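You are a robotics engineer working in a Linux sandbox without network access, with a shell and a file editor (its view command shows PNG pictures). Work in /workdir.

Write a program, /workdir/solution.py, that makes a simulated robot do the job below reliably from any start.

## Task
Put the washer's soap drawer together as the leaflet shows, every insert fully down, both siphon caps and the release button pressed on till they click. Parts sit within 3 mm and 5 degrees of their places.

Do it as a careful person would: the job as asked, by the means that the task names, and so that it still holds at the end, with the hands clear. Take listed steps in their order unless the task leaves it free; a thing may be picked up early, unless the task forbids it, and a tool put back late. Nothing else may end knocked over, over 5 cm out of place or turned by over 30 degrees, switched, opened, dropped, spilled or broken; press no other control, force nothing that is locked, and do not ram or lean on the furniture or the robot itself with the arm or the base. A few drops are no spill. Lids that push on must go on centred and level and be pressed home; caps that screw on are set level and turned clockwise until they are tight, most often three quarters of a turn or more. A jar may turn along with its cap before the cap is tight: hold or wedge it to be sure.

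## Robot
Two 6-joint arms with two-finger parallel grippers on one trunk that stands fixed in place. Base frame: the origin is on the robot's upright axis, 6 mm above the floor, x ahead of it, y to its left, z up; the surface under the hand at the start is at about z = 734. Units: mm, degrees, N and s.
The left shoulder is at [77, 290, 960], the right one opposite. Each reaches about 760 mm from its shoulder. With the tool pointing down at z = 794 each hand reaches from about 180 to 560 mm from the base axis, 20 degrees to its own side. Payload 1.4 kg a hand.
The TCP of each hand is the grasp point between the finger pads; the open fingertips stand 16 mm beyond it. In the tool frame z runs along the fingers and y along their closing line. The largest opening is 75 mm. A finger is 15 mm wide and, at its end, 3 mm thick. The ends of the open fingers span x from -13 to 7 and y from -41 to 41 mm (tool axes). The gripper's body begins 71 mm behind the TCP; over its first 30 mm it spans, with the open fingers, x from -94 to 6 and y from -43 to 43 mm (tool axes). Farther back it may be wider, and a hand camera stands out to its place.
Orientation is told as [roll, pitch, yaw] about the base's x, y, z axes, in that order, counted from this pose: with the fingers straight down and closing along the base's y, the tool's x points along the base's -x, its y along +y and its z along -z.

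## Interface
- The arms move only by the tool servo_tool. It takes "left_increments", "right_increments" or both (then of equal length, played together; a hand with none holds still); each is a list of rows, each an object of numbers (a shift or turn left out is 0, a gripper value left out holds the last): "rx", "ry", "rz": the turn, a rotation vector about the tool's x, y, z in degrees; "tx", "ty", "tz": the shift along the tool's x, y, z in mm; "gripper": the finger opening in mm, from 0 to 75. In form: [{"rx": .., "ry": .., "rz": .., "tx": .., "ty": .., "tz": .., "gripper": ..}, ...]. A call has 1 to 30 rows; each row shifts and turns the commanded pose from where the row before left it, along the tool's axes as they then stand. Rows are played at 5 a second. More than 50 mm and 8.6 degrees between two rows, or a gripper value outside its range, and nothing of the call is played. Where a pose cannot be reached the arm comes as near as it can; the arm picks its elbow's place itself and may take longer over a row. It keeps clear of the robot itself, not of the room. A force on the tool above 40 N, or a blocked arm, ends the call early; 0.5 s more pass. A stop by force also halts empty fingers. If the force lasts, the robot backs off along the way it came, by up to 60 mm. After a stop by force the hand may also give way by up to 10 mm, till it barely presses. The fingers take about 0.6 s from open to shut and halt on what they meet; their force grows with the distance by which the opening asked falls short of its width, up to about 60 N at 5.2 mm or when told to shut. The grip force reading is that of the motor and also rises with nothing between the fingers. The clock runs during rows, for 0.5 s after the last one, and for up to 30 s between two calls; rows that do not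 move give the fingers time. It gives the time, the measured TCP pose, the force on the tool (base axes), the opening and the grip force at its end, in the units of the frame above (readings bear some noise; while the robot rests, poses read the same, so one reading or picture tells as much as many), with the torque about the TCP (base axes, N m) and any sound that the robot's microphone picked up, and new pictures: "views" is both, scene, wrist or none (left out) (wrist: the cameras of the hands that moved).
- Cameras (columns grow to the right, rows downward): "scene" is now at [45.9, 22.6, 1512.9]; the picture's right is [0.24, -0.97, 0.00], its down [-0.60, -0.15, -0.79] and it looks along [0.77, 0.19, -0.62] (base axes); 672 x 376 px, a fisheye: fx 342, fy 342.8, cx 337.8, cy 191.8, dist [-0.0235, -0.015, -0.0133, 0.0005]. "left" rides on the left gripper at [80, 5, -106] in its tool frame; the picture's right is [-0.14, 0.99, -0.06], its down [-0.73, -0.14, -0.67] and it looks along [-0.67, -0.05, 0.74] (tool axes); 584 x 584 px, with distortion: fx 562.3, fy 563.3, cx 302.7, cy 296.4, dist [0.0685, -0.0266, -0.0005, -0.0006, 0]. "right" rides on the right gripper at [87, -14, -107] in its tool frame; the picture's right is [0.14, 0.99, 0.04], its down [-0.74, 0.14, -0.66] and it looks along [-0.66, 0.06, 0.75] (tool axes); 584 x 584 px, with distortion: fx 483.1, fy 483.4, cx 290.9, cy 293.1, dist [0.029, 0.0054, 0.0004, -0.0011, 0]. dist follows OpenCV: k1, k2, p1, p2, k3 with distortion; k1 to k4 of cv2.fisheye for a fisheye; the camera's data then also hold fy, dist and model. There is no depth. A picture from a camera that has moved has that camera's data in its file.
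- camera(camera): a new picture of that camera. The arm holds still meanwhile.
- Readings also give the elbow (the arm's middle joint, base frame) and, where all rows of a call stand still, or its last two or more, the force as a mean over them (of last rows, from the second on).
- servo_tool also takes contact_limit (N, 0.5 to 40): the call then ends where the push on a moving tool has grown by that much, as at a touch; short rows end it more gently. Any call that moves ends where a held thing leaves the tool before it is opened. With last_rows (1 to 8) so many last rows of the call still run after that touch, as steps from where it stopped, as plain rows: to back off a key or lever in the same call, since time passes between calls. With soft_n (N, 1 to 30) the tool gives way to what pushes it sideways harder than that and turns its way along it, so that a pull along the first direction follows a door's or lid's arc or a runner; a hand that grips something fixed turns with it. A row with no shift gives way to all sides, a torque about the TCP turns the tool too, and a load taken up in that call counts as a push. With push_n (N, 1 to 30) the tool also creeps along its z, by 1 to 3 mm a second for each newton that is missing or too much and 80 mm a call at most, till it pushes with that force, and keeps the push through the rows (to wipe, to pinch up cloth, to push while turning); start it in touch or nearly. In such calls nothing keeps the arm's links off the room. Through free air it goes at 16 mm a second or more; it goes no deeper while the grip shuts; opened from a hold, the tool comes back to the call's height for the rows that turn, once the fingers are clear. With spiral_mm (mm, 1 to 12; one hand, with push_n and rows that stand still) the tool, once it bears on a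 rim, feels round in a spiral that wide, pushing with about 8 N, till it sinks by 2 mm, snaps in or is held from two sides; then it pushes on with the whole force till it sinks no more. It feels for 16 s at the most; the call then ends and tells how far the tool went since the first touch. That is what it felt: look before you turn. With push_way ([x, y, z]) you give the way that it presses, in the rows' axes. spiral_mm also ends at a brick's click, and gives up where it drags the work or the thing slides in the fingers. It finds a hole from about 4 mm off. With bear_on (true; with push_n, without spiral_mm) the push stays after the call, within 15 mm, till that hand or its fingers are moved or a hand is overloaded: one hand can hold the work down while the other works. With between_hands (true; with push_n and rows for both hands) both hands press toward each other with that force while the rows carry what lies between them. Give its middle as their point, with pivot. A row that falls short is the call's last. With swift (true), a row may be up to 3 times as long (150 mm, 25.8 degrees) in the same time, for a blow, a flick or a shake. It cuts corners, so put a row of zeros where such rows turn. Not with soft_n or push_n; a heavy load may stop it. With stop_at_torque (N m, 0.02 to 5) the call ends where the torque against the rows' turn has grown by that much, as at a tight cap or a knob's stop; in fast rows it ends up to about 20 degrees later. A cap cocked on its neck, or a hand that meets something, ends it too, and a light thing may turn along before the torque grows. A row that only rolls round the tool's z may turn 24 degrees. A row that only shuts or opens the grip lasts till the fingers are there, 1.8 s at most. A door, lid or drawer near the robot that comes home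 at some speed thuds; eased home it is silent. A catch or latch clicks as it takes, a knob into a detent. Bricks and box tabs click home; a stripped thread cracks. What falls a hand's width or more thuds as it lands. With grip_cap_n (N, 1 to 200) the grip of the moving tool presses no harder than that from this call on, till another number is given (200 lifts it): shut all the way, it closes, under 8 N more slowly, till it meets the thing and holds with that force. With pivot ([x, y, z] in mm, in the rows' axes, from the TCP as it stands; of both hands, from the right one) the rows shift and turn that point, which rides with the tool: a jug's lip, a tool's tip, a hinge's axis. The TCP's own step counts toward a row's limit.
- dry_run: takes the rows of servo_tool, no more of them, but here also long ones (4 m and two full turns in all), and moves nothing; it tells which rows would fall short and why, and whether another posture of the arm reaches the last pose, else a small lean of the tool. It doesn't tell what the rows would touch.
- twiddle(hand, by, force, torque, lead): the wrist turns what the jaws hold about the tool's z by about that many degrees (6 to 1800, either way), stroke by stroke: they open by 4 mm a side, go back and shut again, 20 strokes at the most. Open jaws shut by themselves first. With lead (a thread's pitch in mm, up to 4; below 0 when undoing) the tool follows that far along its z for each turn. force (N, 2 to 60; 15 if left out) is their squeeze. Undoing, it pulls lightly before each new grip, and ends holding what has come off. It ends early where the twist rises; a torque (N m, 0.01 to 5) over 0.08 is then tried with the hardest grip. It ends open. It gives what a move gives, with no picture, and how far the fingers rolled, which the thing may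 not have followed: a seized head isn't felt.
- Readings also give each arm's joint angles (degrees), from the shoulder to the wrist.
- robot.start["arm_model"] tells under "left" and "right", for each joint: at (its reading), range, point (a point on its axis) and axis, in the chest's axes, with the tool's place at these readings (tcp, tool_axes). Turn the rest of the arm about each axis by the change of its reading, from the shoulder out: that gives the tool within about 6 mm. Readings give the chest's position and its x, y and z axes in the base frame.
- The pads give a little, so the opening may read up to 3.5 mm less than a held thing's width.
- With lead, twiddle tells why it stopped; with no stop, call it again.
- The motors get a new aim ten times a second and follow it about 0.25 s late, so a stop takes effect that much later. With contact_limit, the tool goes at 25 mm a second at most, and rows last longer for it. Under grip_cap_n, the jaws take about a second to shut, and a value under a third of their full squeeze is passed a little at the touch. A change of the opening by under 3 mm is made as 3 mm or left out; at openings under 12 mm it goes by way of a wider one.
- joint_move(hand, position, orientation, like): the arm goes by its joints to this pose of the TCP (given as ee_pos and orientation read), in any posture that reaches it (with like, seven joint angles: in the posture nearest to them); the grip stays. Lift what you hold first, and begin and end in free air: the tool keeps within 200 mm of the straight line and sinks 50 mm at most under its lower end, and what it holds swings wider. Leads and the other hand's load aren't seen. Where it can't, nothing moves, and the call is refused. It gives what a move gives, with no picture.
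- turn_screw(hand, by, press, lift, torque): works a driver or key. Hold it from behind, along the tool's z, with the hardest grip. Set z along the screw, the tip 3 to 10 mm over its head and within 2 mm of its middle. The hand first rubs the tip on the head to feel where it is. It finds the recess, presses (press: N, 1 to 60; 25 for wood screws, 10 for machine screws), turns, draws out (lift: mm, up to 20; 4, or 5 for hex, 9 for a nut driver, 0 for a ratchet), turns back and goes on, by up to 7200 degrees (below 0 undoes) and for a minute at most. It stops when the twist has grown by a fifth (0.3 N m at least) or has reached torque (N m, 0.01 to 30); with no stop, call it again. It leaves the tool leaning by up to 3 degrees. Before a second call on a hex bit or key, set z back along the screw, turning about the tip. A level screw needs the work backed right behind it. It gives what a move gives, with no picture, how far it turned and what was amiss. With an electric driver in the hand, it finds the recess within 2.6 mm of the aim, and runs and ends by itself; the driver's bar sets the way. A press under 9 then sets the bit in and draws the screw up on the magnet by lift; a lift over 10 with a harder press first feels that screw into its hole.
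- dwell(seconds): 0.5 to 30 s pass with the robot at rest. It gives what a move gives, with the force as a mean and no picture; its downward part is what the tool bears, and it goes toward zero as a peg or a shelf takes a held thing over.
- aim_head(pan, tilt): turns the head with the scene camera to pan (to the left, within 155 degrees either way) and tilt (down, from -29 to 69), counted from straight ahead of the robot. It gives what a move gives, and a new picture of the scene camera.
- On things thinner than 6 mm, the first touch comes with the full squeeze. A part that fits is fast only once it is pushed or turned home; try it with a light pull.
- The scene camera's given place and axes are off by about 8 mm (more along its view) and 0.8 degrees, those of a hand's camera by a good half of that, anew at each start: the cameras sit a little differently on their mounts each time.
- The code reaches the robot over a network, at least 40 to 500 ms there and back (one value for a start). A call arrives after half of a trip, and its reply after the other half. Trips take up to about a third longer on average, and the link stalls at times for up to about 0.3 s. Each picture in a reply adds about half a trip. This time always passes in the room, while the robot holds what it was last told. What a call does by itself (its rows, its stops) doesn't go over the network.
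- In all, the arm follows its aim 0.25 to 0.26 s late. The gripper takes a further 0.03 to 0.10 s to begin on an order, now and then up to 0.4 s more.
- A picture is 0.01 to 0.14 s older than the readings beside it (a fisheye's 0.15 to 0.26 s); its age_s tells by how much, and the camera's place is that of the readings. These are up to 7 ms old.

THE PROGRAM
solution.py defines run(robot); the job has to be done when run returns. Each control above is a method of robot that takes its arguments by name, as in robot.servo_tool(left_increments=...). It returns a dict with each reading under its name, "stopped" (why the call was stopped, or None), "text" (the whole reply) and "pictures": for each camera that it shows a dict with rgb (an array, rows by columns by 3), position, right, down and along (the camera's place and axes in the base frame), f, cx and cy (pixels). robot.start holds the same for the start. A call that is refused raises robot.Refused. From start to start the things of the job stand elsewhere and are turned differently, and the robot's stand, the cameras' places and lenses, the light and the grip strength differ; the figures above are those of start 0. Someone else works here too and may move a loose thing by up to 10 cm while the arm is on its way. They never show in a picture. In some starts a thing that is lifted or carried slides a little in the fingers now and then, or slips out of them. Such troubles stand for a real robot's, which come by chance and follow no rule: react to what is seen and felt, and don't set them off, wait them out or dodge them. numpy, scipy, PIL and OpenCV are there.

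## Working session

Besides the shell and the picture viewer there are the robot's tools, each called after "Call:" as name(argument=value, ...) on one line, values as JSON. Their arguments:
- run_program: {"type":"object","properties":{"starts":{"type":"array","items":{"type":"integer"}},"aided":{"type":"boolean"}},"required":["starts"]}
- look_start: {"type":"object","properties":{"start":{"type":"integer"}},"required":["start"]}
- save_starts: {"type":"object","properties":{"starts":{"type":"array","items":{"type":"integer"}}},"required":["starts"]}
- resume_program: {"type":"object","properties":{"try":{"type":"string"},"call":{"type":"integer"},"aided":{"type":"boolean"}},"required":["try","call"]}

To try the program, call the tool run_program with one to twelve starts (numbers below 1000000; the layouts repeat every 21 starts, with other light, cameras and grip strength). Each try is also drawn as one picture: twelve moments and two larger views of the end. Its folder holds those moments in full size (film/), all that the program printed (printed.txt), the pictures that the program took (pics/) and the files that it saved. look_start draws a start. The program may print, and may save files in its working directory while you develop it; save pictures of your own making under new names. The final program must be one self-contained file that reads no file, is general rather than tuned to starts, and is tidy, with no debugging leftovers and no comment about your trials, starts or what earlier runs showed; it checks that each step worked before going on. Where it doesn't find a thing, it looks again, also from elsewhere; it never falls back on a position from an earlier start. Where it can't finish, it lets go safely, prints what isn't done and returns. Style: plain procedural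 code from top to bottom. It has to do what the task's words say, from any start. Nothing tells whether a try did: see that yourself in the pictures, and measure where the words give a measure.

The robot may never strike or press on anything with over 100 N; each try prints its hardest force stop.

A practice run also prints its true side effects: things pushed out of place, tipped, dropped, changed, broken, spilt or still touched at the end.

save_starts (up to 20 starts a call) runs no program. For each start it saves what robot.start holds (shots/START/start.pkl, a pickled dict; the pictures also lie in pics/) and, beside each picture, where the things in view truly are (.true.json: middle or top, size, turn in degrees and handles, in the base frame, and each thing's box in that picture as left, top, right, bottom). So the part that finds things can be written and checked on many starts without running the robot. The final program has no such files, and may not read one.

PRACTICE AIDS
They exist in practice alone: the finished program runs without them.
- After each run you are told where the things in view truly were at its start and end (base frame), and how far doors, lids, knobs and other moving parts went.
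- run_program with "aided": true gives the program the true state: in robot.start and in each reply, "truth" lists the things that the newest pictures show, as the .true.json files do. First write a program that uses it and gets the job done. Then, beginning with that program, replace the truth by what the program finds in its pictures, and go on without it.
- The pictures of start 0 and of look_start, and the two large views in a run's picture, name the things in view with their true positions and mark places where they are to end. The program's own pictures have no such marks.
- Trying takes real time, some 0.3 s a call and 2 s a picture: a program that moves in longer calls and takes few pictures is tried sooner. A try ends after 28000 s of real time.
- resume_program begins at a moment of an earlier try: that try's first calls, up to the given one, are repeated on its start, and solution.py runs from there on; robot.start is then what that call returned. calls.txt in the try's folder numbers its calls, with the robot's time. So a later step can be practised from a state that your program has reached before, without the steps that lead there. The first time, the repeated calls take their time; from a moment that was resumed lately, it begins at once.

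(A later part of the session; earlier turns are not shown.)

```bash
cd /workdir && cat src/d_plan.py
```

```text
# ---------------------------------------------------------------------------
# Planning: the room that an arm needs, and which grips lead to a part's place
# ---------------------------------------------------------------------------
PINCH = np.array([0.5, 0.0, 9.5])
WIDE_OPEN = 75.0
OVER_DRAWER = 64.0
STAND_OFF = pose(-60 * Z)
SPARES = (26, 18, 12, 8)
FINGER_BALLS = np.array([(x, r, z, r) for z, r, row in (
    (14, 2, (4.5, -0.5, -5.5)), (8, 2.7, (4, -3.5, -11)), (1, 3.3, (3, -4, -11, -18)), (-7, 4.2, (2, -7, -15, -23)),
    (-17, 6, (0, -10, -20, -30)), (-29, 8.5, (-2, -14, -26, -38)), (-45, 12, (-6, -26, -48)),
    (-58, 13, (-7, -32, -60, -82))) for x in row])
HAND_BALLS = np.array([(x, y, -82, 17) for x in (-10, -44, -78) for y in (-31, 0, 31)]
                      + [(-44, 0, -118, 33), (-44, 0, -166, 48), (20, 0, -115, 12), (50, 0, -115, 12)])
TRUNK = make_shape([(-150, 160, -520, 520, 0, 860), (-150, 110, -380, 380, 0, 1010)], spacing=300)
HANDY_SPOTS = ((330, 0), (340, -140), (340, 140), (380, -300), (380, 300))
GRIP_ANGLES = np.arange(0, 360, 5)
REGRIP_COST = {"cap": 3, "button": 3, "grille": 3, "strainer": 3, "panel": 6, "divider": 10, "gate": 10}

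ARMS = {hand: {} for hand in HANDS}
WORLD = {"parts": [], "views": [], "sightings": [], "casts": {}, "sounds": []}


def hand_balls(hand, gap):
    """Balls (x, y, z, radius) that fill a hand, in its tool frame, the fingertips first."""
    fingers = FINGER_BALLS + (0, gap / 2, 0, 0)
    both = np.stack([fingers, fingers * (1, -1, 1, 1)], 1).reshape(-1, 4)
    return np.vstack([both, HAND_BALLS, np.r_[apply(ARMS[hand]["mount"], (0, 0, -8)), 21]])


def placed_balls(tools, balls):
    centres = balls[..., :3] @ np.swapaxes(tools[..., :3, :3], -1, -2) + tools[..., None, :3, 3]
    return np.concatenate([centres, np.broadcast_to(balls[..., 3:], centres.shape[:-1] + (1,))], -1)


def arm_balls(hand, q, gap=WIDE_OPEN):
    """Balls that fill a whole arm with what it holds, in the base frame."""
    heading = turn(Z * q[0])
    shoulder = np.array([60, 300 * SIDE[hand], 960]) + heading @ (20, 0, 0)
    elbow = shoulder + heading @ turn(Y * q[1]) @ (0, 0, 264)
    wrist = elbow + heading @ turn(Y * (q[1] + q[2] - 90)) @ (245, 0, 60)
    balls = hand_balls(hand, gap)
    held = ARMS[hand].get("held")
    if held:
        points = KINDS[held["kind"]]["shape"]["points"]
        points = apply(held["in_hand"], points[::len(points) // 40 + 1])
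        balls = np.vstack([balls, np.c_[points, np.ones(len(points))]])
    return np.vstack([placed_balls(forward(hand, q), balls), np.c_[np.linspace(wrist, elbow, 6), np.full(6, 48)]])


def box_distance(boxes, points):
    beyond = np.maximum(boxes[:, ::2] - points[..., None, :], points[..., None, :] - boxes[:, 1::2])
    return (norm(np.maximum(beyond, 0), axis=-1) + np.minimum(beyond.max(-1), 0)).min(-1)


def clearances(balls, obstacles):
    """The free space round each ball, counted up to 40 mm. Obstacles are pairs of shape and pose."""
    free = np.full(balls.shape[:-1], 40.0)
    for shape, place in obstacles:
        boxes = np.vstack([shape["boxes"]] + [(x - r, x + r, y - r, y + r, a, b) for x, y, r, a, b in shape["rounds"]])
        corners = apply(place, shape["points"])
        reach = balls[..., 3:] + 40
        near = ((balls[..., :3] + reach > corners.min(0)) & (balls[..., :3] - reach < corners.max(0))).all(-1)
        distance = box_distance(boxes, apply(inv(place), balls[near][:, :3])) - balls[near][:, 3]
        free[near] = np.minimum(free[near], distance)
    return free


def ball_gap(some, others):
    return (norm(some[:, None, :3] - others[:, :3], axis=-1) - some[:, None, 3] - others[:, 3]).min()


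def others_than(part):
    return [other for other in WORLD["parts"] if other is not part and other["pose"] is not None]


def shapes_besides(part=None):
    return [(KINDS[other["kind"]]["shape"], other["pose"]) for other in others_than(part)]


def screens_for(part):
    """What may hide a part."""
    return [(DRAWER, WORLD["drawer"]), (FIXTURES, WORLD["board"])] + shapes_besides(part)


def obstacles_besides(part=None):
    """All that stands about, except the given part and what the hands hold."""
    return screens_for(part) + [(LEAFLET, WORLD["leaflet"]), (TRUNK, np.eye(4))]


def ground_height(points):
    local = apply(inv(WORLD["board"]), points)[..., :2]
    on_board = ((local > BOARD_BOX[0:4:2]) & (local < BOARD_BOX[1:4:2])).all(-1)
    in_drawer = (np.abs(apply(inv(WORLD["drawer"]), points)[..., :2]) < DRAWER_BOXES[0][1:4:2]).all(-1)
    return WORLD["board"][2, 3] - BOARD_THICKNESS * ~on_board + DRAWER_BOXES[0][5] * in_drawer


def resting(shape, point, rotation):
    """The pose of a shape that rests on the ground with its middle over the point."""
    points = shape["points"] @ rotation.T
    position = point - (points.min(0) + points.max(0)) / 2
    position[2] = ground_height(point) - points[:, 2].min()
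    return pose(position, rotation)


def posture_cost(hand, tools):
    """How awkward tool poses are for an arm; infinite where it cannot take them."""
    q = np.nan_to_num(inverse(hand, tools), nan=999.0)
    room = np.minimum(q - ARMS[hand]["offsets"] - JOINT_LOW, JOINT_HIGH - q + ARMS[hand]["offsets"]).min(-1)
    bend = np.minimum(q[..., 2], q[..., 2] - ARMS[hand]["offsets"][2])
    cost = ((np.maximum(12 - room, 0) / 6) ** 2 + (np.maximum(60 - bend, 0) / 14) ** 2
            + (q[..., 4] / 60) ** 2 + (np.maximum(q[..., 2] - 125, 0) / 15) ** 2)
    wary = placed_balls(tools, np.c_[[WRIST_IN_TOOL, (-44, 0, -82), PINCH, ARMS[hand]["mount"][:3, 3]], (85, 90, 70, 48)])
    off_trunk = (box_distance(TRUNK["boxes"], wary[..., :3]) > wary[..., 3]).all(-1) & (wary[..., 0, 0] > 240)
    return np.where((room > 3) & (bend > 32) & (q[..., 2] < 138) & off_trunk, cost, np.inf)


def grip_table(hand, kind):
    """All grips of a kind of part: tool poses in the part's frame, their widths and their costs."""
    tables = KINDS[kind].setdefault("tables", {})
    if hand not in tables:
        tools, widths, costs = [], [], []
        for point, closing, width, reluctance in KINDS[kind]["grips"]:
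            for y in (closing, -closing):
                for angle in GRIP_ANGLES:
                    z = turn(y * angle) @ (X if closing[2] else -Z)
                    tools.append(pose(point, np.array([np.cross(y, z), y, z]).T) @ pose(-PINCH))
                    widths.append(width)
                    costs.append(reluctance)
        balls = placed_balls(np.array(tools), np.array([hand_balls(hand, width + 3) for width in widths]))
        free = clearances(balls, [(KINDS[kind]["shape"], np.eye(4))]).min(-1)
        tables[hand] = np.array(tools), np.array(widths, float), np.where(free > 1, costs, np.inf)
    return tables[hand]


def room_cost(hand, tools, gaps, obstacles):
    """How cramped tool poses are; infinite where the hand would touch something. Fingertips may touch the ground."""
    shapes = {gap: hand_balls(hand, gap) for gap in set(gaps)}
    balls = placed_balls(tools, np.array([shapes[gap] for gap in gaps]))
    above = clearances(balls, [(GROUND, WORLD["board"])]) + 8 * (np.arange(balls.shape[1]) < 20)
    free = np.minimum(clearances(balls, obstacles), above).min(-1)
    return np.where(free > 1.5, (np.maximum(8 - free, 0) / 3) ** 2 + np.maximum(25 - free, 0) / 50, np.inf)


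def grip_costs(hand, kind, places, obstacles, rise, spare, tilt_weight):
    """Costs (places by grips) of holding a part at these places, coming from so high above
    with the fingers so much wider than the part."""
    grips, widths, own_costs = grip_table(hand, kind)
    tools = np.asarray(places)[:, None] @ grips
    tilt = np.degrees(np.arccos(np.clip(-tools[..., 2, 2], -1, 1)))
    cost = own_costs + tilt_weight * (tilt / 30) ** 2 + 8 * tools[..., 2, 1] ** 2
    cost[(tilt > 62) | (np.abs(tools[..., 2, 1]) > 0.7)] = np.inf
    for height in (0, rise):
        live = np.isfinite(cost)
        cost[live] += 0.5 * posture_cost(hand, pose(Z * height) @ tools[live])
    live = np.isfinite(cost)
    if live.any():
        gaps = np.minimum(np.broadcast_to(widths, cost.shape)[live] + spare, WIDE_OPEN)
        cost[live] += room_cost(hand, tools[live], gaps, obstacles)
    return cost


def stops_for(part, rests):
    """Level places with room round them for setting a part down: for each, all poses that look the same."""
    kind = KINDS[part["kind"]]
    corner = np.array([180.0, -520.0, 0.0])
    grid = corner + 10 * np.moveaxis(np.indices((50, 105, 1)), 0, -1)[:, :, 0]
    grid[..., 2] = heights = ground_height(grid)
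    balls = np.stack([np.concatenate([grid + height * Z, np.full((50, 105, 1), 20)], -1) for height in (8, 35, 60)])
    step = ndimage.maximum_filter(heights, 3) > ndimage.minimum_filter(heights, 3)
    room = np.minimum(clearances(balls, obstacles_besides(part)).min(0) + 20, 25 * ndimage.distance_transform_edt(~step))
    middles, stops = grid[10:40, 10:95].reshape(-1, 3), []
    for rest in rests:
        standing = abs(rest[2, 2]) > 0.9
        for yaw in ALL_TURNS[:24 // len(kind["alike"])] if standing else ALL_TURNS:
            rotation = yaw[:3, :3] @ rest
            footprint = np.unique(np.round((kind["shape"]["points"] - kind["shape"]["middle"]) @ rotation[:2].T / 10), axis=0)
            cells = np.round((middles - corner)[:, None, :2] / 10 + footprint).astype(int)
            free = room[cells[..., 0], cells[..., 1]].min(1)
            merit = 3 * free - 1000 * (free < 20)
            for index in {np.argmax(merit - norm(middles[:, :2] - spot, axis=1)) for spot in HANDY_SPOTS}:
                stops.append(resting(kind["shape"], middles[index], rotation)
                             @ np.array(kind["alike"] if standing or len(kind["alike"]) < 3 else HALF_TURNS))
    return stops


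def levelled(kind, place):
    """A round part's pose, spun about its axis till its y is level."""
    if KINDS[kind]["alike"] is not ALL_TURNS:
        return place
    return place @ pose(rotation=turn(Z * np.degrees(np.arctan2(place[2, 1], place[2, 0]))))


def plan_regrips(part, onward, targets, aside):
    """Lower the costs (hands by grips) of going on with a part where setting it down and taking it anew is cheaper,
    and note those places in the targets. A part that is only put aside is done with when it is far from here."""
    kind, grips = part["kind"], grip_table("left", part["kind"])[0]
    is_round = KINDS[kind]["alike"] is ALL_TURNS
    stops = stops_for(part, KINDS[kind]["rests"] if is_round else [UPRIGHT])
    places, stop_of = np.vstack(stops), np.repeat(np.arange(len(stops)), [len(stop) for stop in stops])
    picking = np.array([grip_costs(hand, kind, places, obstacles_besides(part), 30, 20, 0.3) for hand in HANDS])
    # A stout part rights itself when it is let go leaning a little.
    leans = np.arange(-2, 3) if is_round or kind == "strainer" else np.zeros(1, int)
    neighbours = np.array([np.roll(np.arange(len(grips)).reshape(-1, len(GRIP_ANGLES)), -lean, -1).ravel() for lean in leans])
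    putting = np.array([picking[..., some] + 0.25 * lean ** 2 for lean, some in zip(leans, neighbours)])
    for _ in range(1 if aside else 4):
        from_stop = np.array([0.0 if aside and norm((stop[0] - part["pose"])[:2, 3]) > 150 else np.inf for stop in stops])
        np.minimum.at(from_stop, stop_of, (picking + onward[:, None]).min((0, 2)))
        by_stop = putting.min(0) + from_stop[stop_of][:, None] + REGRIP_COST[kind]
        for h, g in np.argwhere(by_stop.min(1) < onward - 1e-6):
            best = by_stop[h, :, g].argmin()
            leaning = grips[neighbours[putting[:, h, best, g].argmin(), g]]
            onward[h, g], targets[h, g] = by_stop[h, best, g], places[best] @ leaning @ inv(grips[g])


def plan_hand_over(kind, taking, onward):
    """The cheapest way to pass a part from hand to hand in the air, for the costs (hands by grips) of taking it
    and of going on with it: that cost, the first hand's index, both grips and the part's pose."""
    grips, widths, _ = grip_table("left", kind)
    meetings = np.array([pose((400, 0, WORLD["board"][2, 3] + 190), rotation) @ pose(-KINDS[kind]["shape"]["middle"])
                         for rotation in Rotation.random(1500, 0).as_matrix()])
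    best = np.inf, 0, 0, 0, None
    for h, hands in enumerate((HANDS, HANDS[::-1])):
        choices = [], []
        for hand, costs, ways in zip(hands, (taking[h], onward[1 - h]), choices):
            for g in 3 * np.argsort(costs[::3])[:30]:
                tools = meetings @ grips[g]
                cost = costs[g] + (posture_cost(hand, tools) + posture_cost(hand, tools @ STAND_OFF)) / 2
                ways.append((g, np.where(tools[:, 2, 2] < 0, cost, np.inf),
                             placed_balls(grips[g], hand_balls(hand, min(widths[g] + 20, WIDE_OPEN)))))
        for first, first_cost, first_balls in choices[0]:
            for second, second_cost, second_balls in choices[1]:
                fingers = ball_gap(first_balls, second_balls)
                bodies = ball_gap(first_balls[first_balls[:, 3] > 10], second_balls[second_balls[:, 3] > 10])
                cost = first_cost + second_cost + (max(20 - fingers, 0) / 6) ** 2 + (max(70 - bodies, 0) / 15) ** 2
                if cost.min() < best[0] and fingers > 5:
                    best = cost.min(), h, first, second, meetings[cost.argmin()]
    return best


def plan_move(part, step):
    """The first move on the cheapest way of a part to its seat (without a step: out of the way): the hand, the grip,
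    the fingers' opening, the part's pose for that grip and where it goes, or the move of the hand that it is passed to.
    None if there is no way."""
    kind, obstacles = part["kind"], obstacles_besides(part)
    alike, grips, widths = np.array(KINDS[kind]["alike"]), *grip_table("left", kind)[:2]
    starts = levelled(kind, part["pose"]) @ alike
    taking = np.array([[grip_costs(hand, kind, starts, obstacles, 30, spare, 0.3) + (14 / spare) ** 2 - 0.29
                        for spare in SPARES] for hand in HANDS])
    for hand, grip in part.get("bad grips", ()):
        taking[HANDS.index(hand), :, :, widths == widths[grip]] += 0.7
    if not np.isfinite(taking).any():
        return None
    direct, targets = np.full((2, len(grips)), np.inf), np.zeros((2, len(grips), 4, 4))
    if step:
        seats, rise = WORLD["drawer"] @ pose(step["seat"]) @ alike, OVER_DRAWER - step["seat"][2]
        seating = np.array([grip_costs(hand, kind, pose(4 * Z) @ seats, obstacles, rise, 7, 1.5) for hand in HANDS])
        direct, targets = seating.min(1), seats[seating.argmin(1)]
    least, onward = taking.min((1, 2)), direct.copy()
    if (least + direct).min() > REGRIP_COST[kind] + 1:
        plan_regrips(part, onward, targets, not step)

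    def move(h, g, start, spare):
        return {"hand": HANDS[h], "grip": g, "opening": min(widths[g] + spare, WIDE_OPEN), "start": start,
                "target": targets[h, g], "final": onward[h, g] == direct[h, g]}

    cost, (h, g), passed_on = (least + onward).min(), np.unravel_index((least + onward).argmin(), least.shape), None
    if cost > 2 * MAKESHIFT:
        passing = plan_hand_over(kind, least, onward)
        if passing[0] < cost + MAKESHIFT:
            cost, h, g = passing[:3]
            passed_on = move(1 - h, *passing[3:], SPARES[0])
    spare, start = np.unravel_index(taking[h, :, :, g].argmin(), taking.shape[1:3])
    log("  plan cost", cost)
    return dict(move(h, g, starts[start], SPARES[spare]), passed_on=passed_on) if np.isfinite(cost) else None
```

```bash
cd /workdir && cat src/e_arm.py src/z_run.py
```

```text
# ---------------------------------------------------------------------------
# Moving. The joints are springs with dry friction, so each is commanded
# a little beyond where it should stop; that lead is learnt along the way.
# ---------------------------------------------------------------------------
STIFFNESS = np.radians([80.0, 80.0, 80.0, 10.0, 10.0, 10.0])
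FIRST_LEADS = np.array([[-0.3, -1.6, -1.0, -0.5, -0.75, -0.8], [0.35, 1.2, 0.6, 0.65, 0.8, 0.8]])
SLOW_FRICTION = np.array([1, 1.35, 1, 1, 1, 1])
SHOULDER = np.eye(6)[1]
# An arm's errors: joint offsets, sag of the joints under load, the camera's mount, the arm's base.
ERROR_SPREADS = np.array([2, 2, 2, 3, 3, 3] + [0.1, 0.15, 0.15, 1, 1, 0.5] + [4] * 3 + [0.4] * 3 + [2] * 3 + [0.4] * 3)


class Trouble(Exception):
    """A step did not go as planned."""


def weight_torques(hand, q):
    """Roughly the torques (N m) that hold the arm up."""
    def energy(angles):
        elbow = 264 * np.cos(np.radians(angles[1]))
        wrist = elbow + (turn(Y * (angles[1] + angles[2] - 90)) @ (245, 0, 60))[2]
        return 0.00981 * (0.9 * apply(forward(hand, angles), (-40, 0, -100))[2] + wrist + 1.5 * elbow)
    return (np.array([energy(q + step) for step in np.eye(6) * 0.01]) - energy(q)) / np.radians(0.01)


def model_tool(hand, q, errors=None, torques=None):
    """Where the tool is, by the arm's known errors, when the joints read q."""
    errors = ARMS[hand]["errors"] if errors is None else errors
    torques = weight_torques(hand, q) if torques is None else torques
    return nudged(forward(hand, q + errors[:6] - errors[6:12] * torques), errors[18:], np.array([60, 300 * SIDE[hand], 960]))


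def true_tool(hand, q):
    """The same, mended by what the hand's camera saw last if that was near by."""
    tool, (seen_at, step) = model_tool(hand, q), ARMS[hand]["mend"]
    return nudged(tool, step * np.exp(-(norm(tool[:3, 3] - seen_at) / 150) ** 4), seen_at)


def tool_now(hand):
    return true_tool(hand, ARMS[hand]["q"])


def joints_for(hand, tool):
    """The joint readings at which the tool really has this pose, or None."""
    q = inverse(hand, tool) - ARMS[hand]["offsets"]
    for _ in range(3):
        if np.isfinite(q).all():
            q = q + inverse(hand, tool) - inverse(hand, true_tool(hand, q))
    return q if (q > JOINT_LOW + 1).all() and (q < JOINT_HIGH - 1).all() and q[2] > 20 else None


def balls_at(hand, q):
    return arm_balls(hand, q + ARMS[hand]["offsets"], ARMS[hand]["gap"])


def other_hand(hand):
    return HANDS[hand == "left"]


def note_readings(reply):
    WORLD["sounds"] += re.findall(r"snap|click|pop", " ".join(re.findall(r"heard:.*", reply.get("text", ""))))
    for hand in HANDS:
        if hand + "_ee_pos" in reply:
            q = inverse(hand, read_pose(reply, hand))
            ARMS[hand].update(gap=reply[hand + "_finger_gap"], force=np.array(reply[hand + "_ft_force"]))
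            if np.isfinite(q).all():
                ARMS[hand]["q"] = q


def jump(robot, hand, tool):
    """A free move by the joints, which also makes the commanded pose known."""
    angles = Rotation.from_matrix(tool[:3, :3] @ DOWN).as_euler("xyz", degrees=True)
    try:
        note_readings(robot.joint_move(hand=hand, position=tool[:3, 3].tolist(), orientation=angles.tolist()))
    except robot.Refused as refusal:
        raise Trouble(f"a move of the {hand} arm was refused: {refusal}") from refusal
    ARMS[hand].update(aim=inverse(hand, tool), astray=False)


def play(robot, hand, aims, gap=None):
    """Command one set of joint angles after the other."""
    arm, rows = ARMS[hand], []
    for aim in np.clip(aims, JOINT_LOW, JOINT_HIGH):
        whole = inv(forward(hand, arm["aim"])) @ forward(hand, aim)
        count = int(max(norm(whole[:3, 3]) / 47, norm(turn_vector(whole)) / 8.3)) + 1
        tools = [forward(hand, q) for q in np.linspace(arm["aim"], aim, count + 1)]
        for change in (inv(a) @ b for a, b in zip(tools, tools[1:])):
            rows.append(dict(zip(("tx", "ty", "tz", "rx", "ry", "rz"), np.r_[change[:3, 3], turn_vector(change)].tolist())))
        arm["aim"] = aim
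    if gap is not None:
        rows[0]["gripper"] = float(np.clip(gap, 0, WIDE_OPEN))
    for first in range(0, len(rows), 30):
        reply = robot.servo_tool(**{hand + "_increments": rows[first:first + 30]})
        note_readings(reply)
        if reply["stopped"] or "out of reach" in reply["text"]:
            arm.update(aim=arm["q"], astray=True)
            raise Trouble(f"the {hand} arm was stopped: {reply['stopped'] or 'out of reach'}")


def lead_for(hand, change, slow=False):
    """The commands' lead that moves joints the way of the change and leaves the others at rest."""
    down, up = ARMS[hand]["leads"]
    return (up + down) / 2 + (up - down) / 2 * np.sign(change) * (np.abs(change) > 0.15) * (SLOW_FRICTION if slow else 1)


def relax(robot, hand, gap=None):
    """Gently take the tension out of the joints, and set the fingers."""
    tense, slack = ARMS[hand]["aim"], ARMS[hand]["q"] + lead_for(hand, np.zeros(6))
    play(robot, hand, list(np.linspace(tense, slack, int(np.abs(tense - slack).max()) + 2)[1:]) + [slack], gap)


def jog(robot, hand, way):
    """The smallest move of the shoulder, down (1) or up (-1). Tells whether the tool was free to go."""
    before, height = ARMS[hand]["q"], tool_now(hand)[2, 3]
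    for extra in (0.85, 1.25, 1.8):
        play(robot, hand, [before + lead_for(hand, way * SHOULDER) + way * extra * SHOULDER] * 2)
        if way > 0 and ARMS[hand]["force"][2] > 3:
            break
        if way * (ARMS[hand]["q"] - before)[1] > 0.25:
            return way * (height - tool_now(hand)[2, 3]) > 1.2
    return False


def follow(robot, hand, path, stride=35.0, gap=None, learn=True):
    """Go through the joint angles of a path, the tool by about the stride (mm) a row."""
    arm = ARMS[hand]
    corners, aims = [arm["q"]] + list(path), []
    for start, end in zip(corners, corners[1:]):
        sweep = jacobian(hand, (start + end) / 2) @ (end - start)
        count = int(max(norm(sweep[:3]) / stride, norm(sweep[3:]) / min(7.5, stride / 2))) + 1
        aims += list(np.linspace(start, end, count + 1)[1 if aims else 0:] + lead_for(hand, end - start, not learn))
    play(robot, hand, aims + aims[-1:] * 2, gap)
    if learn:
        for joint in np.flatnonzero(np.abs(corners[-1] - corners[-2]) > 1):
            way = int(corners[-1][joint] > corners[-2][joint])
            surprise = arm["aim"][joint] - arm["q"][joint] - arm["leads"][way, joint]
            arm["leads"][way, joint] += 0.3 * np.clip(surprise, -0.7, 0.7)


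def go_straight(robot, hand, goal, stride=10.0, learn=False):
    start = tool_now(hand)
    step = difference(goal, start, start[:3, 3])
    shares = np.linspace(0, 1, int(norm(step[:3]) / 25) + 2)[1:]
    path = [joints_for(hand, nudged(start, step * share, start[:3, 3])) for share in shares]
    if path[-1] is None:
        raise Trouble(f"the {hand} hand cannot reach its goal")
    follow(robot, hand, [q for q in path if q is not None], stride, learn=learn)


def point_slopes(hand, point):
    """The Jacobian of a point that rides with the tool."""
    slopes = jacobian(hand, ARMS[hand]["q"] + ARMS[hand]["offsets"])
    slopes[:3] += np.cross(np.radians(slopes[3:].T), tool_now(hand)[:3, :3] @ point).T
    return slopes


def lead_for_force(hand, point, force):
    """The commands' lead with which a point of the tool exerts a force (N)."""
    return np.degrees(point_slopes(hand, point)[:3].T @ force) / 1000 / STIFFNESS


def wrist_change(hand, goal, point, lowered=False, axes=np.eye(3)):
    """The change of the wrist's joints that brings a point of the tool in line, along the third of the axes, with its
    place in the goal pose, and the miss that it mends. If the shoulder is yet to lower the tool, its arc is allowed for."""
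    here, both = tool_now(hand), np.kron(np.eye(2), axes.T)
    slopes, miss = both @ point_slopes(hand, point), both @ difference(goal, here, apply(here, point))
    rows, joints = ([0, 1, 5, 2], [3, 4, 5, 1]) if lowered else ([0, 1, 5], [3, 4, 5])
    change = np.r_[0, 0, 0, np.linalg.lstsq(slopes[np.ix_(rows, joints)], miss[rows], rcond=0.01)[0][:3]]
    return change, miss - slopes[:, 1] * miss[2] / slopes[2, 1] if lowered else miss


def nudge_wrist(robot, hand, change, boost, extra=0.0):
    """Turn the wrist's joints a little. The boost grows for those that lag."""
    before, way = ARMS[hand]["q"], np.sign(change) * (np.abs(change) > (1, 1, 1, 0.06, 0.08, 0.25))
    sides = (way > 0).astype(int), np.arange(6)
    change = np.clip(change, -2, 2) * np.abs(way)
    play(robot, hand, [before + change + lead_for(hand, way) + way * boost[sides] + extra] * 2)
    boost[sides] += 0.8 * np.clip(way * (before + change - ARMS[hand]["q"]), -0.3, 0.5)


def settle(robot, hand, goal, point=PINCH, tolerance=1.0, lowered=False, axes=np.eye(3), tries=7):
    """Bring a point of the tool over its place in the goal pose. The large joints move in jerks,
    so this is left to the wrist."""
    boost = np.zeros((2, 6))
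    for _ in range(tries):
        change, miss = wrist_change(hand, goal, point, lowered, axes)
        if norm(miss[:2]) < tolerance and abs(miss[5]) < tolerance:
            break
        nudge_wrist(robot, hand, change, boost)


def raised(hand, q, height):
    """Joint angles with the tool so much higher, leaning outwards as far as the wrist needs it."""
    tool, across = forward(hand, q), turn(Z * q[0]) @ Y
    for lean in range(0, 60, 4):
        high = inverse(hand, nudged(tool, np.r_[height * Z, -lean * across], tool[:3, 3]))
        if (high > np.minimum(q, JOINT_LOW + 3) - 0.1).all() and (high < np.maximum(q, JOINT_HIGH - 3) + 0.1).all() \
                and high[2] > min(q[2] - 1, 30):
            return high
    return q - (0, height / 8, 0, 0, 0, 0)


def path_room(hand, path, obstacles):
    """The least free space of an arm along a path of joint angles."""
    poses = np.vstack([np.linspace(a, b, int(np.abs((b - a) * (2, 2, 2, 1, 1, 0.6)).max() / 3) + 2)
                       for a, b in zip(path, path[1:])])
    balls = np.vstack([balls_at(hand, q) for q in poses])
    other = balls_at(other_hand(hand), ARMS[other_hand(hand)]["q"])
    return clearances(balls, obstacles + [(GROUND, WORLD["board"])]).min(), ball_gap(balls, other)


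def parked(hand):
    return inverse(hand, pose((270, 450 * SIDE[hand], 980), DOWN))


def get_clear(robot, hand):
    """After a stop, go up into free air and make the commanded pose known again. The other arm gives way if it must."""
    try:
        rise(robot, hand, 70)
    except Trouble:
        other = other_hand(hand)
        follow(robot, other, [raised(other, ARMS[other]["q"], 30) + (12 * SIDE[other], 0, 0, 0, 0, 0)], 10, learn=False)
        rise(robot, hand, 40)
    jump(robot, hand, forward(hand, np.clip(ARMS[hand]["q"], JOINT_LOW + 2, JOINT_HIGH - 2)))


def travel(robot, hand, goal, gap=None, yielding=True):
    """Go to these joint angles over all that stands in the way; the other arm makes room if it must."""
    if goal is None:
        raise Trouble(f"the {hand} hand cannot reach its goal")
    if ARMS[hand]["astray"]:
        get_clear(robot, hand)
    start, obstacles, choices = ARMS[hand]["q"], obstacles_besides(), []
    wanted = min(18, path_room(hand, [start] * 2, obstacles)[0] - 3, path_room(hand, [goal] * 2, obstacles)[0] - 3)
    least = 30 if norm((forward(hand, goal) - forward(hand, start))[:2]) < 50 else 85
    for height, drawn_in in ((least, 0), (110, 0), (140, 0), (100, 25), (180, 0), (150, 45), (60, 0)):
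        ends = [raised(hand, q, max(WORLD["board"][2, 3] + height - (balls_at(hand, q) @ (0, 0, 1, -1)).min(), 0))
                for q in (start, goal)]
        over = [ends[0], (ends[0] + ends[1]) / 2 + drawn_in * np.array([0, -1, 1, 0, 0, 0]), ends[1]]
        path = [start] + over + [goal]
        room, apart = path_room(hand, path, obstacles)
        choices.append((min(room - wanted, path_room(hand, over, obstacles)[0] - 18, FAR if yielding else apart - 30), apart, path))
        if choices[-1][0] >= 0:
            break
    margin, apart, path = max(choices, key=lambda choice: choice[0])
    if margin < -15:
        raise Trouble(f"there is no free way for the {hand} hand")
    if apart < 30 and yielding and norm(goal - parked(hand)) > 1:
        travel(robot, other_hand(hand), parked(other_hand(hand)))
    follow(robot, hand, [q for before, q in zip(path, path[1:]) if np.abs(q - before).max() > 0.01] or [goal], gap=gap)


def come_over(robot, hand, goal, height, gap=None):
    """Travel to so high above a tool pose, leaning if it is not to be reached otherwise."""
    high, low = joints_for(hand, shifted(goal, height * Z)), joints_for(hand, goal)
    travel(robot, hand, raised(hand, low, height) if high is None and low is not None else high, gap)


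def rise(robot, hand, height, stride=10.0):
    """Lift the tool straight up."""
    q = ARMS[hand]["q"]
    follow(robot, hand, [raised(hand, q, h) for h in np.linspace(0, height, int(height / 25) + 2)[1:]], stride, learn=False)


# ---------------------------------------------------------------------------
# The job
# ---------------------------------------------------------------------------
def next_move(robot, step):
    """The part to move next for a step, and its move: a part for the step, or else one that is in its way."""
    loose = [part for part in WORLD["parts"] if not part.get("done")]
    wanted = [part for part in loose if part["kind"] == step["kind"]]
    for part in loose:
        if part["pose"] is None:
            search_for(robot, part)
    seat = apply(WORLD["drawer"], step["seat"])
    wanted.sort(key=lambda part: (not part.get("in work"), norm(part["pose"][:3, 3] - seat)))
    for part in wanted:
        if not inspect(robot, part):
            raise lose(part)
        move = plan_move(part, step)
        if move:
            part["in work"] = True
            return part, move
    spots = np.array([wanted[0]["pose"][:3, 3], seat])
    distances = [norm(part["pose"][:3, 3] - spots, axis=1).min() for part in loose]
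    for index in np.argsort(distances):
        part = loose[index]
        move = part is not wanted[0] and distances[index] < 130 and inspect(robot, part) and plan_move(part, None)
        if move:
            return part, move
    raise Trouble(f"the {step['name']} cannot be gripped where it lies")


def do_step(robot, step):
    """Move parts till this step of the leaflet is done; after a mishap, look again and go on from there."""
    mishaps = []
    for _ in range(18):
        try:
            for hand in HANDS:
                if ARMS[hand]["held"]:
                    put_aside(robot, hand)
            checkpoint(step["name"])
            part, move = next_move(robot, step)
            log("PLAN", step["name"], part["kind"], move["hand"], move["final"], bool(move["passed_on"]), move["opening"], [round(np.degrees(np.arcsin((move[k] @ grip_table("left", part["kind"])[0][move["grip"]])[2, 0]))) for k in ("start", "target")], move["start"][:3, 3], move["target"][:3, 3])
            take(robot, part, move)
            if move["passed_on"]:
                move = move["passed_on"]
                hand_over(robot, part, move)
            if move["final"]:
                insert(robot, move["hand"], step, move["target"])
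                return
            set_down(robot, move["hand"], move["target"])
        except Trouble as trouble:
            log("TROUBLE", trouble)
            mishaps.append(trouble)
            if len(mishaps) > 7:
                raise
    raise Trouble(f"the {step['name']} could not be brought to its place")


def run(robot):
    left_to_do = list(STEPS)
    try:
        get_bearings(robot)
        survey(robot)
        find_parts(robot)
        for step in STEPS:
            do_step(robot, step)
            left_to_do.pop(0)
    except (Trouble, robot.Refused) as trouble:
        print(f"Stopped because {trouble}. Not done: {', '.join(step['name'] for step in left_to_do)}.")
    for hand in HANDS:
        try:
            if ARMS[hand].get("held"):
                put_aside(robot, hand)
            if "board" in WORLD:
                travel(robot, hand, parked(hand))
        except (Trouble, robot.Refused) as trouble:
            print(f"The {hand} hand is not clear: {trouble}.")
    if not left_to_do:
        print("The soap drawer is put together.")
```

```bash
cd /workdir && cat src/h_handle.py
```

```text
# ---------------------------------------------------------------------------
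# Taking parts and setting them down
# ---------------------------------------------------------------------------
def lose(part):
    """Note that a part's pose is no longer known."""
    for hand, arm in ARMS.items():
        if arm["held"] is part:
            part["pose"], arm["held"] = tool_now(hand) @ part["in_hand"], None
    part["last"] = np.r_[part["pose"][:2, 3], WORLD["board"][2, 3]]
    part["pose"] = None
    return Trouble(f"the {part['kind']} is not where it should be")


def check_hold(hand):
    part = ARMS[hand]["held"]
    if ARMS[hand]["gap"] < max(part["width"] / 2 - 1, 0.6):
        raise lose(part)


def lift(robot, hand, height):
    """Lift the held part straight up, unless it holds fast."""
    relax(robot, hand)
    rise(robot, hand, 20, 6)
    log("lift", ARMS[hand]["force"])
    if ARMS[hand]["force"][2] < -8:
        kind = ARMS[hand]["held"]["kind"]
        let_go(robot, hand, 10)
        raise Trouble(f"the {kind} does not come free")
    if height > 25:
        rise(robot, hand, height - 20, 8)
    check_hold(hand)


def descend(robot, hand, goal, tolerance):
    """Lower the open fingers round a part, anew if one comes down on top of it. Tells whether they got there."""
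    tips = placed_balls(goal, hand_balls(hand, ARMS[hand]["gap"]))
    floor, aim = max((ground_height(tips[:, :3]) - tips @ (0, 0, 1, -1)).max(), 0), goal
    for _ in range(3):
        settle(robot, hand, goal, tolerance=tolerance)
        go_straight(robot, hand, aim, 8)
        for jogs_left in range(3, -1, -1):
            miss = apply(tool_now(hand), PINCH) - apply(goal, PINCH)
            if -2.5 < miss[2] < 3 or not jogs_left or not jog(robot, hand, np.sign(miss[2])):
                break
        log("  descend", miss, floor)
        if miss[2] < floor + 5.5:
            settle(robot, hand, goal, tolerance=1.3, tries=4)
            return True
        rise(robot, hand, 20)
        aim = shifted(aim, miss * (-0.7, -0.7, 0))
    return False


def grasp(robot, part, move, goal):
    """Shut the fingers, which stand near the goal pose, on a part. Tells whether they hold it."""
    hand = move["hand"]
    grip, width, _ = (column[move["grip"]] for column in grip_table(hand, part["kind"]))
    relax(robot, hand, min(width + 16, move["opening"]))
    play(robot, hand, [ARMS[hand]["aim"]] * 3, 0)
    log("gripped", ARMS[hand]["gap"], difference(tool_now(hand), goal, apply(goal, PINCH)))
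    if not max(width - 4.5, 0.6) < ARMS[hand]["gap"] < width + 2:
        relax(robot, hand, move["opening"])
        return False
    slip = apply(inv(tool_now(hand)) @ goal, PINCH) - PINCH
    part.update(pose=None, in_hand=shifted(inv(grip), slip * (1, 0, 1)), width=width, grip=move["grip"])
    ARMS[hand]["held"] = part
    return True


def take(robot, part, move):
    """Come over a part, see where it is from there unless it is hidden, grip it and lift it."""
    hand = move["hand"]
    part["pose"] = move["start"]
    part.setdefault("bad grips", []).append((hand, move["grip"]))
    goal = part["pose"] @ grip_table(hand, part["kind"])[0][move["grip"]]
    come_over(robot, hand, goal, 30, move["opening"])
    view = registered(hand_view(robot, hand))
    if in_sight(view, apply(part["pose"], KINDS[part["kind"]]["shape"]["filling"]), screens_for(part)).mean() > 0.45:
        fit = track_lying(part, [view], 0.1)
        log("take", part["kind"], fit["merit"], fit["count"], difference(fit["pose"], part["pose"], fit["pivot"]))
        if fit["merit"] < 0.3:
            raise lose(part)
        goal = nudged(goal, difference(fit["pose"], part["pose"], apply(goal, PINCH)) * (1, 1, 1, 0, 0, 1), apply(goal, PINCH))
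    if norm((goal - tool_now(hand))[:2, 3]) > 5:
        go_straight(robot, hand, shifted(goal, 30 * Z))
    spare = move["opening"] - grip_table(hand, part["kind"])[1][move["grip"]]
    if not (descend(robot, hand, goal, spare / 9) and grasp(robot, part, move, goal)):
        rise(robot, hand, 50)
        raise Trouble(f"the fingers missed the {part['kind']}")
    lift(robot, hand, 50)
    part["bad grips"].pop()


def hand_over(robot, part, move):
    """Hold a part out in the air, and take it with the other hand."""
    taker, giver = move["hand"], other_hand(move["hand"])
    grip, width = grip_table(taker, part["kind"])[0][move["grip"]], part["width"]
    travel(robot, giver, joints_for(giver, move["start"] @ inv(part["in_hand"])))
    travel(robot, taker, joints_for(taker, move["start"] @ grip @ STAND_OFF), move["opening"], False)
    for _ in range(3):
        check_hold(giver)
        see_in_hand(giver, [hand_view(robot, giver)], 7)
        place, view = tool_now(giver) @ part["in_hand"], hand_view(robot, taker)
        fit = track(part, [view], place, trust([1] * 6), shift_grid(10, 1, *view["pose"][:3, :2].T))
        log("offered", fit["merit"], fit["count"], difference(fit["pose"], place, fit["pivot"]))
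        if fit["merit"] > 0.4:
            mend(view, place, fit["pose"])
        go_straight(robot, taker, place @ grip @ pose(-30 * Z))
        go_straight(robot, taker, place @ grip, 7)
        settle(robot, taker, place @ grip, tolerance=1.5, axes=tool_now(taker)[:3, :3], tries=4)
        settle(robot, giver, tool_now(taker) @ inv(part["in_hand"] @ grip), apply(part["in_hand"] @ grip, PINCH), 1.5,
               axes=tool_now(giver)[:3, :3], tries=4)
        if grasp(robot, part, move, tool_now(giver) @ part["in_hand"] @ grip):
            ARMS[giver]["held"] = None
            relax(robot, giver, width + 20)
            go_straight(robot, giver, tool_now(giver) @ STAND_OFF)
            travel(robot, giver, parked(giver))
            return
        go_straight(robot, taker, place @ grip @ STAND_OFF)
    raise Trouble(f"the {part['kind']} could not be passed to the other hand")


def see_in_hand(hand, views, radius):
    """Find how the held part has slid and turned between the fingers' pads. Tells whether it is to be seen there."""
    part, tool = ARMS[hand]["held"], tool_now(hand)
    x, y, z = tool[:3, :3].T
    planned = inv(grip_table(hand, part["kind"])[0][part["grip"]])
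    expected = tool @ nudged(planned, difference(part["in_hand"], planned, PINCH) * (1, 0, 1, 0, 1, 0), PINCH)
    fits = []
    for reach, step in ((radius, 1.0), (16, 1.5)):
        fits.append(track(part, views, expected, trust([reach / 3, 0.1, reach / 3, 0.1, reach / 3, 0.05], tool[:3, :3]),
                          shift_grid(reach, step, x, z), np.outer(np.arange(-(reach // 2), reach // 2 + 1) * 2.5 * step, y),
                          apply(tool, PINCH)))
        log("in hand", len(views), fits[-1]["merit"], fits[-1]["count"], difference(inv(tool) @ fits[-1]["pose"], planned, PINCH))
        if fits[-1]["merit"] > 0.48:
            break
    fit = fits[-1] if fits[-1]["merit"] > fits[0]["merit"] + 0.04 else fits[0]
    if fit["merit"] > 0.3:
        part["in_hand"] = inv(tool) @ fit["pose"]
    return fit["merit"] > 0.3


def let_go(robot, hand, spare):
    part = ARMS[hand]["held"]
    relax(robot, hand)
    part["pose"], ARMS[hand]["held"] = tool_now(hand) @ part["in_hand"], None
    play(robot, hand, [ARMS[hand]["aim"]] * 2, part["width"] + 3)
    relax(robot, hand, part["width"] + spare)
    rise(robot, hand, 50, 7)


def set_down(robot, hand, target):
    """Stand or lay the held part on the ground, in about the target pose."""
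    part = ARMS[hand]["held"]
    kind = KINDS[part["kind"]]
    come_over(robot, hand, target @ inv(part["in_hand"]), 25)
    check_hold(hand)
    see_in_hand(hand, [registered(hand_view(robot, hand))], 5)
    goal = target @ inv(part["in_hand"])
    go_straight(robot, hand, goal, 5)
    for _ in range(4):
        if not jog(robot, hand, 1):
            break
    log("down", difference(tool_now(hand), goal, apply(goal, PINCH)), ARMS[hand]["force"])
    let_go(robot, hand, 20)
    rotation = levelled(part["kind"], part["pose"])[:3, :3]
    up = rotation[:, np.abs(rotation[2]).argmax()]
    level = turn_onto(up * np.sign(up[2]), Z) @ rotation
    part["pose"] = resting(kind["shape"], apply(part["pose"], kind["shape"]["middle"]), level)


def put_aside(robot, hand):
    """Set the held part down wherever that is easiest."""
    part = ARMS[hand]["held"]
    check_hold(hand)
    places = np.vstack(stops_for(part, KINDS[part["kind"]]["rests"]))
    costs = grip_costs(hand, part["kind"], places, obstacles_besides(), 30, 20, 1)[:, part["grip"]] + 5 * (places[:, 2, 2] < 0.9)
    if not np.isfinite(costs.min()):
        raise Trouble(f"there is no place to set the {part['kind']} down")
    set_down(robot, hand, places[costs.argmin()])
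```

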